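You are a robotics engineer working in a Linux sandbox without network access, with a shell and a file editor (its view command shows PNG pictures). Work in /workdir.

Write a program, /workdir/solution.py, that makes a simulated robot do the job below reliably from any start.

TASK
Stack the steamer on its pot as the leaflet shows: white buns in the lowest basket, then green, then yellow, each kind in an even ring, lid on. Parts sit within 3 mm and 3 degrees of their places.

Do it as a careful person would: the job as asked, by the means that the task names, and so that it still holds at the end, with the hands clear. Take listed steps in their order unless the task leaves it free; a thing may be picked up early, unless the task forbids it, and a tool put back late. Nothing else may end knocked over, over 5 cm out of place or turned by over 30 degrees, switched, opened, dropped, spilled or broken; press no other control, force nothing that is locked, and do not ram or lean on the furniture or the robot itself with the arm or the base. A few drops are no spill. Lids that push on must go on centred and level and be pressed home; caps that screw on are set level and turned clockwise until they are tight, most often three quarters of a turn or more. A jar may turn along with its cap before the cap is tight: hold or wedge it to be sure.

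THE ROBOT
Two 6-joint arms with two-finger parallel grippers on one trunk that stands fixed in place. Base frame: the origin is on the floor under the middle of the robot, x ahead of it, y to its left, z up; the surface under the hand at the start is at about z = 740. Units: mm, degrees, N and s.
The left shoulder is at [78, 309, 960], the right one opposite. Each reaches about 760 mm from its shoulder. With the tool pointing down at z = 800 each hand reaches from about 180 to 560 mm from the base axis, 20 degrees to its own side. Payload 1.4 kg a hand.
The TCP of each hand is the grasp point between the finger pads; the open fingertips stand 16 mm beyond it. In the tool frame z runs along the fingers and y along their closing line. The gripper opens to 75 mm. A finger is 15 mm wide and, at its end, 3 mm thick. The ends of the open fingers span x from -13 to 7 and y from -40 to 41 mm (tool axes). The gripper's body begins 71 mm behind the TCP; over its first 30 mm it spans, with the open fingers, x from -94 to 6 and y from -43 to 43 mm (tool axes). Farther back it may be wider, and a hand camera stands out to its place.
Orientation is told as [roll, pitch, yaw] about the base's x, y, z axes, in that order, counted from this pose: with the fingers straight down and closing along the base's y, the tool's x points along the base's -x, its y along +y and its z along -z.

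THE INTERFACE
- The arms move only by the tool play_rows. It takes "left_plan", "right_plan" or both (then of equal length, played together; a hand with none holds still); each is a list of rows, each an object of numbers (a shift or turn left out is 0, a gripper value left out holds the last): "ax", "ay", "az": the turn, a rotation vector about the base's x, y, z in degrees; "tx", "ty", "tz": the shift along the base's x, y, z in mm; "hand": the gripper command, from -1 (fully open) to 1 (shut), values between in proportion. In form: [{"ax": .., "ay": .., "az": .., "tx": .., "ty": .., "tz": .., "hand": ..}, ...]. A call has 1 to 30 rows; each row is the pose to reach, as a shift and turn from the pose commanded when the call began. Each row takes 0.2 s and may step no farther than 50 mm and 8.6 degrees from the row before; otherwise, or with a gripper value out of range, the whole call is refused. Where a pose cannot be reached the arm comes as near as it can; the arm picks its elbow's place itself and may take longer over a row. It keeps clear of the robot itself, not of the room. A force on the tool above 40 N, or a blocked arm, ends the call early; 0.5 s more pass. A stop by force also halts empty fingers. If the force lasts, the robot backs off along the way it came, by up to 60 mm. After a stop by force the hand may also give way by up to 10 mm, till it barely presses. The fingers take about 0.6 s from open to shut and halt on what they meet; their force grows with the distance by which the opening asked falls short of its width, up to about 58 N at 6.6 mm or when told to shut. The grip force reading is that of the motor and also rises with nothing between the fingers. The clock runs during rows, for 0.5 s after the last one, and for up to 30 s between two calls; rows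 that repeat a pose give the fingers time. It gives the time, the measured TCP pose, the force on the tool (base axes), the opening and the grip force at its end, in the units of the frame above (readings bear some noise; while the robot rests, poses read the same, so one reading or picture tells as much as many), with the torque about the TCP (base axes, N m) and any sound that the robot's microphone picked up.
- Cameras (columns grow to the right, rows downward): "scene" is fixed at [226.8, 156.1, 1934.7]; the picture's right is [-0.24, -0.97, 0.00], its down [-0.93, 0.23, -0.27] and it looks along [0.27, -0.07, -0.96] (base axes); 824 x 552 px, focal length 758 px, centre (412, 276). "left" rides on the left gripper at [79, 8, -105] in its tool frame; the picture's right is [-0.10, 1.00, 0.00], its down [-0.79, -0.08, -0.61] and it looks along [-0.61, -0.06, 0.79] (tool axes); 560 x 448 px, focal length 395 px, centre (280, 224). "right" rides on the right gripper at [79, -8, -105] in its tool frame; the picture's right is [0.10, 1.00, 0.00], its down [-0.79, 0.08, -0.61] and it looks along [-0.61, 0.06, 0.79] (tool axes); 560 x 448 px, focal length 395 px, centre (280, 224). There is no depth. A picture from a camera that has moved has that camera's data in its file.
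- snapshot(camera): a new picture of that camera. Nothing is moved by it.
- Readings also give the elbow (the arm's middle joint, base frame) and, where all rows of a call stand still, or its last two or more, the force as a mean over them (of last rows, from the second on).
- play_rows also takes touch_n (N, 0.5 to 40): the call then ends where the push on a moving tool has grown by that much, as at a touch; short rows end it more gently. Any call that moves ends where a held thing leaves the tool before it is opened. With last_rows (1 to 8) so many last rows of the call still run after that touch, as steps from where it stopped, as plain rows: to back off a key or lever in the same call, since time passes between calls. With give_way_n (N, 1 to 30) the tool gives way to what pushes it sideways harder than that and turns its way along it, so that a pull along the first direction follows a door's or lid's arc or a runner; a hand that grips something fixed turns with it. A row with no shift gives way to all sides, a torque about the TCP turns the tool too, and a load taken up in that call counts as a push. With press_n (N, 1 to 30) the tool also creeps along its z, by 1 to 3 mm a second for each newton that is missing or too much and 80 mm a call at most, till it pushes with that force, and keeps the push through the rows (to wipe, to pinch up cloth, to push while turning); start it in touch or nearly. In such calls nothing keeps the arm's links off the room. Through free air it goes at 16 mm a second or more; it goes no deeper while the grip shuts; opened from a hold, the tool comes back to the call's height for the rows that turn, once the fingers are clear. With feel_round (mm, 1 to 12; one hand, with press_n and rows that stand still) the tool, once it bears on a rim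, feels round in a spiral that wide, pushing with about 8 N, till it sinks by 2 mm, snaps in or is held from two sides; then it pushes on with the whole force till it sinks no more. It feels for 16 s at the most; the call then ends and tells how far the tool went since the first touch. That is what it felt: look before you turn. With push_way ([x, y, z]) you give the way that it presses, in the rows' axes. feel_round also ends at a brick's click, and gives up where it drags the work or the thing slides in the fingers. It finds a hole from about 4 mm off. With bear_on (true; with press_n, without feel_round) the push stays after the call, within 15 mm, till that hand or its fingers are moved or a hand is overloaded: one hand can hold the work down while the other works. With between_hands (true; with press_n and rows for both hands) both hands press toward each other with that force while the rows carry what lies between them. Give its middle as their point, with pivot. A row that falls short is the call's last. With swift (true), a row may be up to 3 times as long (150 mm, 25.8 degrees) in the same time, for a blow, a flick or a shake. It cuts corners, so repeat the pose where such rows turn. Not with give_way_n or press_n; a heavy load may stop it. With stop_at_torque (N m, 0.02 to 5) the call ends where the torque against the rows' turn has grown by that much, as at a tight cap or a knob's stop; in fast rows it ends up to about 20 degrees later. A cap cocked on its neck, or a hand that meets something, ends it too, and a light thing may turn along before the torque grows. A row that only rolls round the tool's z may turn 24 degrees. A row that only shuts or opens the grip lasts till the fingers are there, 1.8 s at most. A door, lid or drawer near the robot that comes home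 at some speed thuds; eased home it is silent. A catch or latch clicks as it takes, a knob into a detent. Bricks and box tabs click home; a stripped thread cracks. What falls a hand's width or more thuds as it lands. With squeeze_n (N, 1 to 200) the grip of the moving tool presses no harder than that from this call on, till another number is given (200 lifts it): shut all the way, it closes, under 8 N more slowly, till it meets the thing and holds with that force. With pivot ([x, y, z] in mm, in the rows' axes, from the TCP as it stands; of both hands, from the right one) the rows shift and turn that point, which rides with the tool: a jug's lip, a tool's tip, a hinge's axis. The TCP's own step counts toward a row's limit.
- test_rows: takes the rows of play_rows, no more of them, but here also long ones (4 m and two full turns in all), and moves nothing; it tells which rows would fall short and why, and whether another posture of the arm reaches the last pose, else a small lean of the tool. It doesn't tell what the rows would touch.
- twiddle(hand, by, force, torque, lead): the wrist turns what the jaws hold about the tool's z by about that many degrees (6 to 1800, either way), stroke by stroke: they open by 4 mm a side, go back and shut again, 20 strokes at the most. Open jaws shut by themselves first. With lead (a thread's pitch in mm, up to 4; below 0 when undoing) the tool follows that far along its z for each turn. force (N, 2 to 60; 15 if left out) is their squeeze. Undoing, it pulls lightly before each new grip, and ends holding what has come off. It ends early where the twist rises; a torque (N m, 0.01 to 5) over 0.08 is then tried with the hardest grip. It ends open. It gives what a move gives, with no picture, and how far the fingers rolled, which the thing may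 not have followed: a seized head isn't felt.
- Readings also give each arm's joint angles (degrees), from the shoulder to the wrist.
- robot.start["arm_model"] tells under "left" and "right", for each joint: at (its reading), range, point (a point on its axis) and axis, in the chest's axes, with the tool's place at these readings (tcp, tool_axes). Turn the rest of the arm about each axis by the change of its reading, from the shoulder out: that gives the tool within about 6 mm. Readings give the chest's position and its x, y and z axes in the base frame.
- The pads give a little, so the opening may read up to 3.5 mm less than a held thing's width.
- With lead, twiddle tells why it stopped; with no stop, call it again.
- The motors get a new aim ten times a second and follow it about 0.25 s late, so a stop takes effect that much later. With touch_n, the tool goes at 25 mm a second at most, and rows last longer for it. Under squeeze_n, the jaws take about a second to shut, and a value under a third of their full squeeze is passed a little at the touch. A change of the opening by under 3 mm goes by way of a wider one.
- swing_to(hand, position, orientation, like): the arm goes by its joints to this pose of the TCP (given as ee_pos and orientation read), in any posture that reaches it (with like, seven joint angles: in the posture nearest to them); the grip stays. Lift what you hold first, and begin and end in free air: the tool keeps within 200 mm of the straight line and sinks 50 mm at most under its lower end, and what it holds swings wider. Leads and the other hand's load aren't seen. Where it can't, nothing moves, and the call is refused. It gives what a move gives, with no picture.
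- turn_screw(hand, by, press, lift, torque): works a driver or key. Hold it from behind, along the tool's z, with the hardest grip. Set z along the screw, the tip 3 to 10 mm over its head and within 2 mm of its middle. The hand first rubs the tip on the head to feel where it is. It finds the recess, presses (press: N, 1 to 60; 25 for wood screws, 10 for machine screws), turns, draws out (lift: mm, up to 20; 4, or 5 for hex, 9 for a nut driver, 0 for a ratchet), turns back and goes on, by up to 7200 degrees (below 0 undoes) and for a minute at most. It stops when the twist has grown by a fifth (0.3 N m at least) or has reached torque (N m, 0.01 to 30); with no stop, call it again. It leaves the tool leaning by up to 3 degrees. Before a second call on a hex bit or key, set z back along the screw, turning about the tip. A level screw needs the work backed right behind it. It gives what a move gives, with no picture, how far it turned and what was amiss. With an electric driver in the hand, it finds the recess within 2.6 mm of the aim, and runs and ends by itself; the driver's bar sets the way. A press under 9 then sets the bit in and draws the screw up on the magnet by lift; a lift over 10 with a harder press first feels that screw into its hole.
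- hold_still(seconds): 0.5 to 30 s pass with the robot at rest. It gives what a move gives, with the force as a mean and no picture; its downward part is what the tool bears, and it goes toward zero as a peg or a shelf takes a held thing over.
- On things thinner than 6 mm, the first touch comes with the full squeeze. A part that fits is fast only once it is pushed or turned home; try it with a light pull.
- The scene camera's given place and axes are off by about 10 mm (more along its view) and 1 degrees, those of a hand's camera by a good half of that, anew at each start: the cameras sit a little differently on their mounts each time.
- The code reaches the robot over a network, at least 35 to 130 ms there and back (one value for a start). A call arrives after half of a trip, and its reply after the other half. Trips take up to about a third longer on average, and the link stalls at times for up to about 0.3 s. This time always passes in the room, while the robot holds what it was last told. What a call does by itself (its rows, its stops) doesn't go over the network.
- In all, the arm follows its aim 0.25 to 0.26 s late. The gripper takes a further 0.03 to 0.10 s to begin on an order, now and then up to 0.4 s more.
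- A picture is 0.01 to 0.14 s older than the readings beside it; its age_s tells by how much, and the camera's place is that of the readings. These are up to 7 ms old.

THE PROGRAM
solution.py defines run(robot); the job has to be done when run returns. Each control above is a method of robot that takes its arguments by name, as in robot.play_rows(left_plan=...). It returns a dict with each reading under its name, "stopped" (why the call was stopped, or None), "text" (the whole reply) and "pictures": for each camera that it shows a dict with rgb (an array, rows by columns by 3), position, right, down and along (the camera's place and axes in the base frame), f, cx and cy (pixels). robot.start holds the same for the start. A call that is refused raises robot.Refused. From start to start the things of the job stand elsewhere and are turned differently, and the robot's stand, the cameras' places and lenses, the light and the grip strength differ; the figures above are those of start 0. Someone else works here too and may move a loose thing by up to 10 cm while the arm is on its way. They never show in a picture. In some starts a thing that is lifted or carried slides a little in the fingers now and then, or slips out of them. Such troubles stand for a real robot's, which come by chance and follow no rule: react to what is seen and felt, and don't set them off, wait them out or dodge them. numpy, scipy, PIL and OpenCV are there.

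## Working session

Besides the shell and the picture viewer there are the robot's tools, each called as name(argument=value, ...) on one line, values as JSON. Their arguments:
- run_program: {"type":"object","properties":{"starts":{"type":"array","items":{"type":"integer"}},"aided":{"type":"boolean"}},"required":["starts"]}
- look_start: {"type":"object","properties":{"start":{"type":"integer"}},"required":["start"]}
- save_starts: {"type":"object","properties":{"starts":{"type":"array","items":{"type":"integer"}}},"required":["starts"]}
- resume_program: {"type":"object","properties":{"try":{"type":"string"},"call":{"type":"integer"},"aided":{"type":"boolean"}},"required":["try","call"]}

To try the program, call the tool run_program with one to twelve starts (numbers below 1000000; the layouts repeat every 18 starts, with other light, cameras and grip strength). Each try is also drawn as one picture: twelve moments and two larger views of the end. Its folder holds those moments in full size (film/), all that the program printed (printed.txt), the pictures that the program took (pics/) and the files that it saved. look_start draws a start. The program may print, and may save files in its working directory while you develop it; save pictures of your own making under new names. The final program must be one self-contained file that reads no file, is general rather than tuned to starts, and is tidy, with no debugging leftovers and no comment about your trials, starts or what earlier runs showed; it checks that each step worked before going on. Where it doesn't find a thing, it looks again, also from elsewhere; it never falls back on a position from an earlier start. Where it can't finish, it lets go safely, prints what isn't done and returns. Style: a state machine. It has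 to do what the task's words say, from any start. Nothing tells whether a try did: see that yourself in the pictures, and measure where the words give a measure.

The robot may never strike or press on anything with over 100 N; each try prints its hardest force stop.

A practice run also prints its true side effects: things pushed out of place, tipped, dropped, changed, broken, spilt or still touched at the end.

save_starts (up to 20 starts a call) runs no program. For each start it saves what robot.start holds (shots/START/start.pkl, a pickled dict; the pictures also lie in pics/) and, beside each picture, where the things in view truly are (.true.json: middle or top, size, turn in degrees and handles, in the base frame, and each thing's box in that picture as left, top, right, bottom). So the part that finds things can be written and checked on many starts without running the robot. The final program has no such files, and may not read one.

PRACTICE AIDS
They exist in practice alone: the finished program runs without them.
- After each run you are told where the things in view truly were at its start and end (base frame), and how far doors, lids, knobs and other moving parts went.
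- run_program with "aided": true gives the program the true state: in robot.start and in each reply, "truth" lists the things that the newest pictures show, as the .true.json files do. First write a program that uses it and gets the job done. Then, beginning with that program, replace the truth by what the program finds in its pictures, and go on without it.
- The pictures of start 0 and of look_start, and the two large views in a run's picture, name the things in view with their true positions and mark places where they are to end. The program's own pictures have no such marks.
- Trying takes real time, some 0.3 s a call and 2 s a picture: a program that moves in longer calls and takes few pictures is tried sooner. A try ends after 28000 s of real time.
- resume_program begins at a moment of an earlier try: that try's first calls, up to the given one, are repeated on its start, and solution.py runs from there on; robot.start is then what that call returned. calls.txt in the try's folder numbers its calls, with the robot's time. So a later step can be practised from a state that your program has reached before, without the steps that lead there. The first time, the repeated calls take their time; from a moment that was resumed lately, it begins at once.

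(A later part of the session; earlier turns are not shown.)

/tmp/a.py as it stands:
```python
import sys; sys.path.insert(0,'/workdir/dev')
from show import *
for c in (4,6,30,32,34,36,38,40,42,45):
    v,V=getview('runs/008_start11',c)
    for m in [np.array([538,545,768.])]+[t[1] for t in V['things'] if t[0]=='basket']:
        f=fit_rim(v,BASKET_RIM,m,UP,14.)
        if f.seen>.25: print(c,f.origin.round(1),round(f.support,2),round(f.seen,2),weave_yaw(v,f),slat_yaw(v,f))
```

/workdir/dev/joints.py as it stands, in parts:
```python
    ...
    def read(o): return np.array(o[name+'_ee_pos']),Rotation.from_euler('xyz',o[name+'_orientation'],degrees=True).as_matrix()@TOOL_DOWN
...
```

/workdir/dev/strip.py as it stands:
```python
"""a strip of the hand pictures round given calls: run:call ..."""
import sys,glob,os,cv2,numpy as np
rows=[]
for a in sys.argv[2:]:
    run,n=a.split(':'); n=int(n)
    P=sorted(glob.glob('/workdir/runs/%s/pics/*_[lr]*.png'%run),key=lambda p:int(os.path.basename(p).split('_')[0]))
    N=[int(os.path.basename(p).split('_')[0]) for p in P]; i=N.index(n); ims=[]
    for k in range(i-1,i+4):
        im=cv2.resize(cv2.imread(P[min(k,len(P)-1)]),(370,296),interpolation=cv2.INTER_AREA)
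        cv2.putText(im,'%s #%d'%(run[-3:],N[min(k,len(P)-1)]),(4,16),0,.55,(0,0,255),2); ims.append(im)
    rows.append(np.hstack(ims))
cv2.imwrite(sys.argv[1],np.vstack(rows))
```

View /tmp/rings029.png

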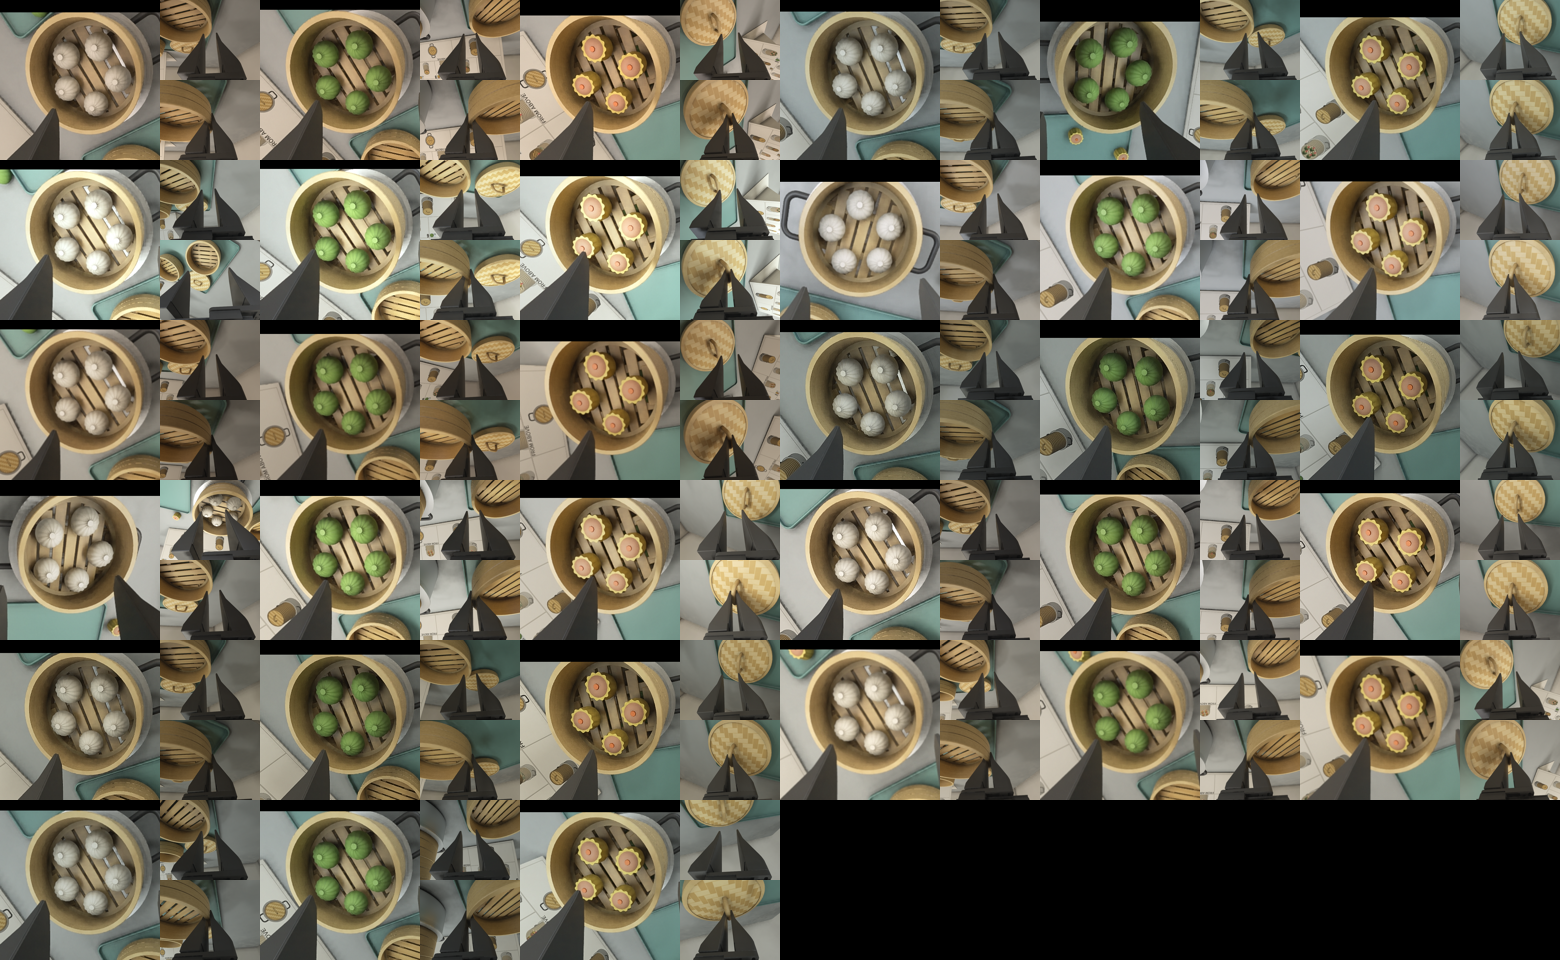

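```bash
cd /workdir; grep -n "dbg\|open(\|truth" solution.py; sed -i 's/(370,296)/(270,216)/; s/range(i-1,i+4)/range(i-1,i+6)/' dev/strip.py; python3 dev/strip.py /tmp/sC.png 029_start264:724 029_start265:174 029_start267:105 029_start268:476 029_start271:241 029_start271:323 029_start273:182 029_start274:1006; python3 -c "import ast;ast.parse(open('solution.py').read());print('ok')"
```

```text
1480:        def in_the_open(point):
ok
```

View /tmp/sC.png

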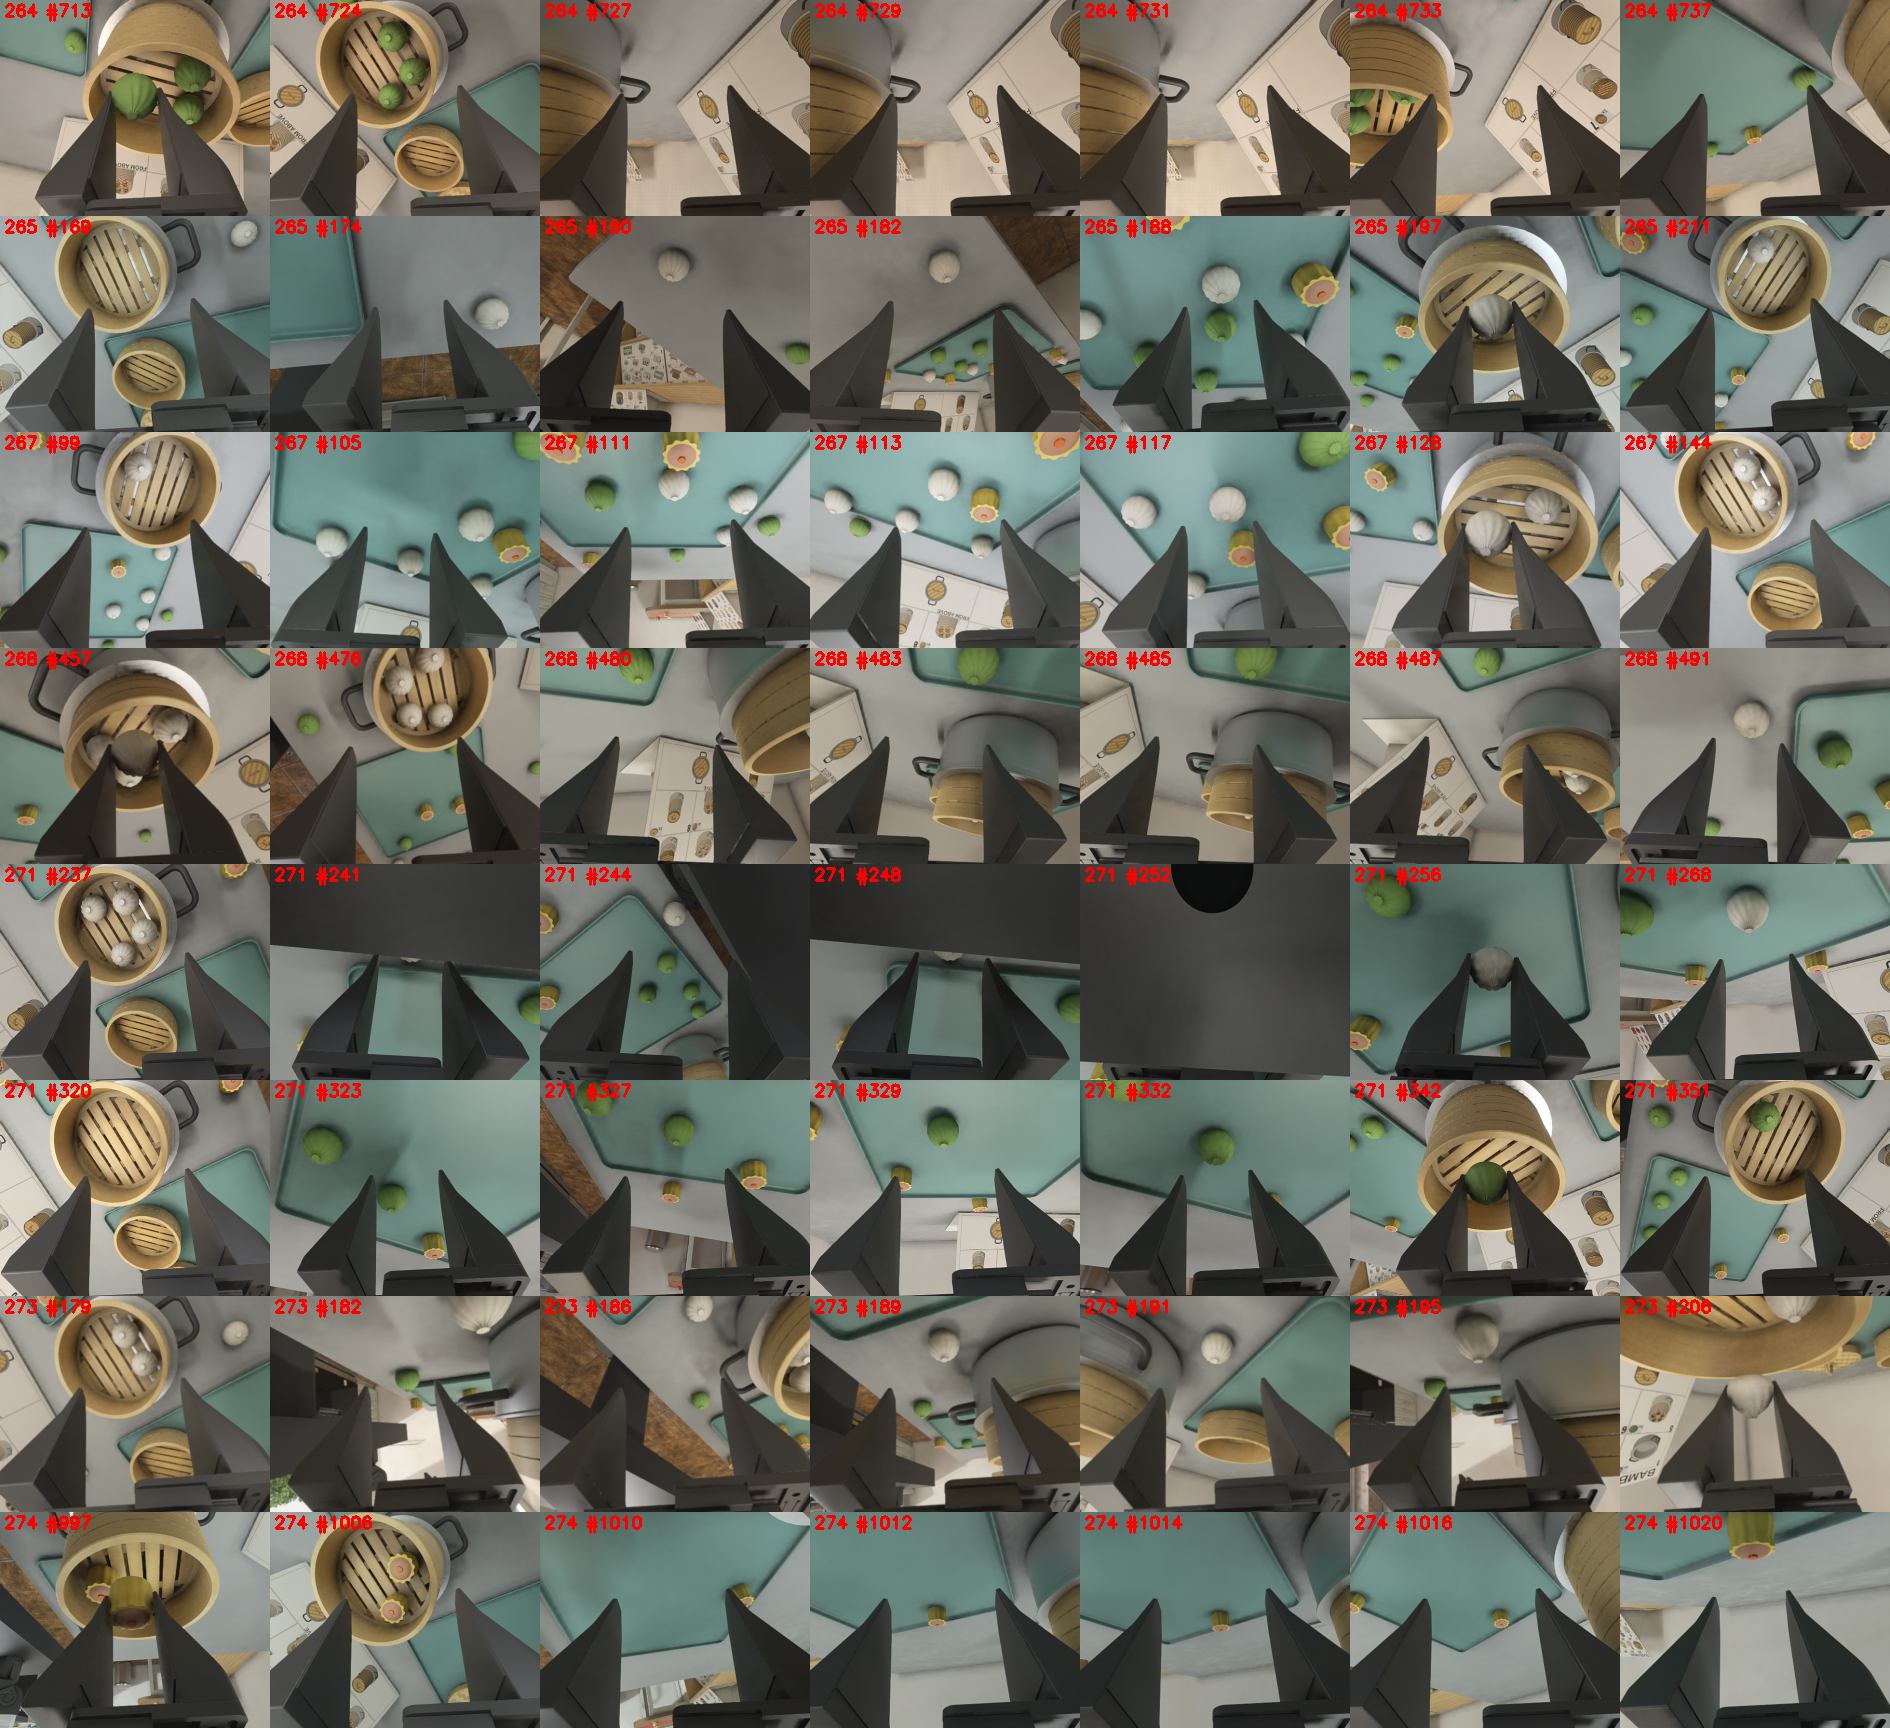

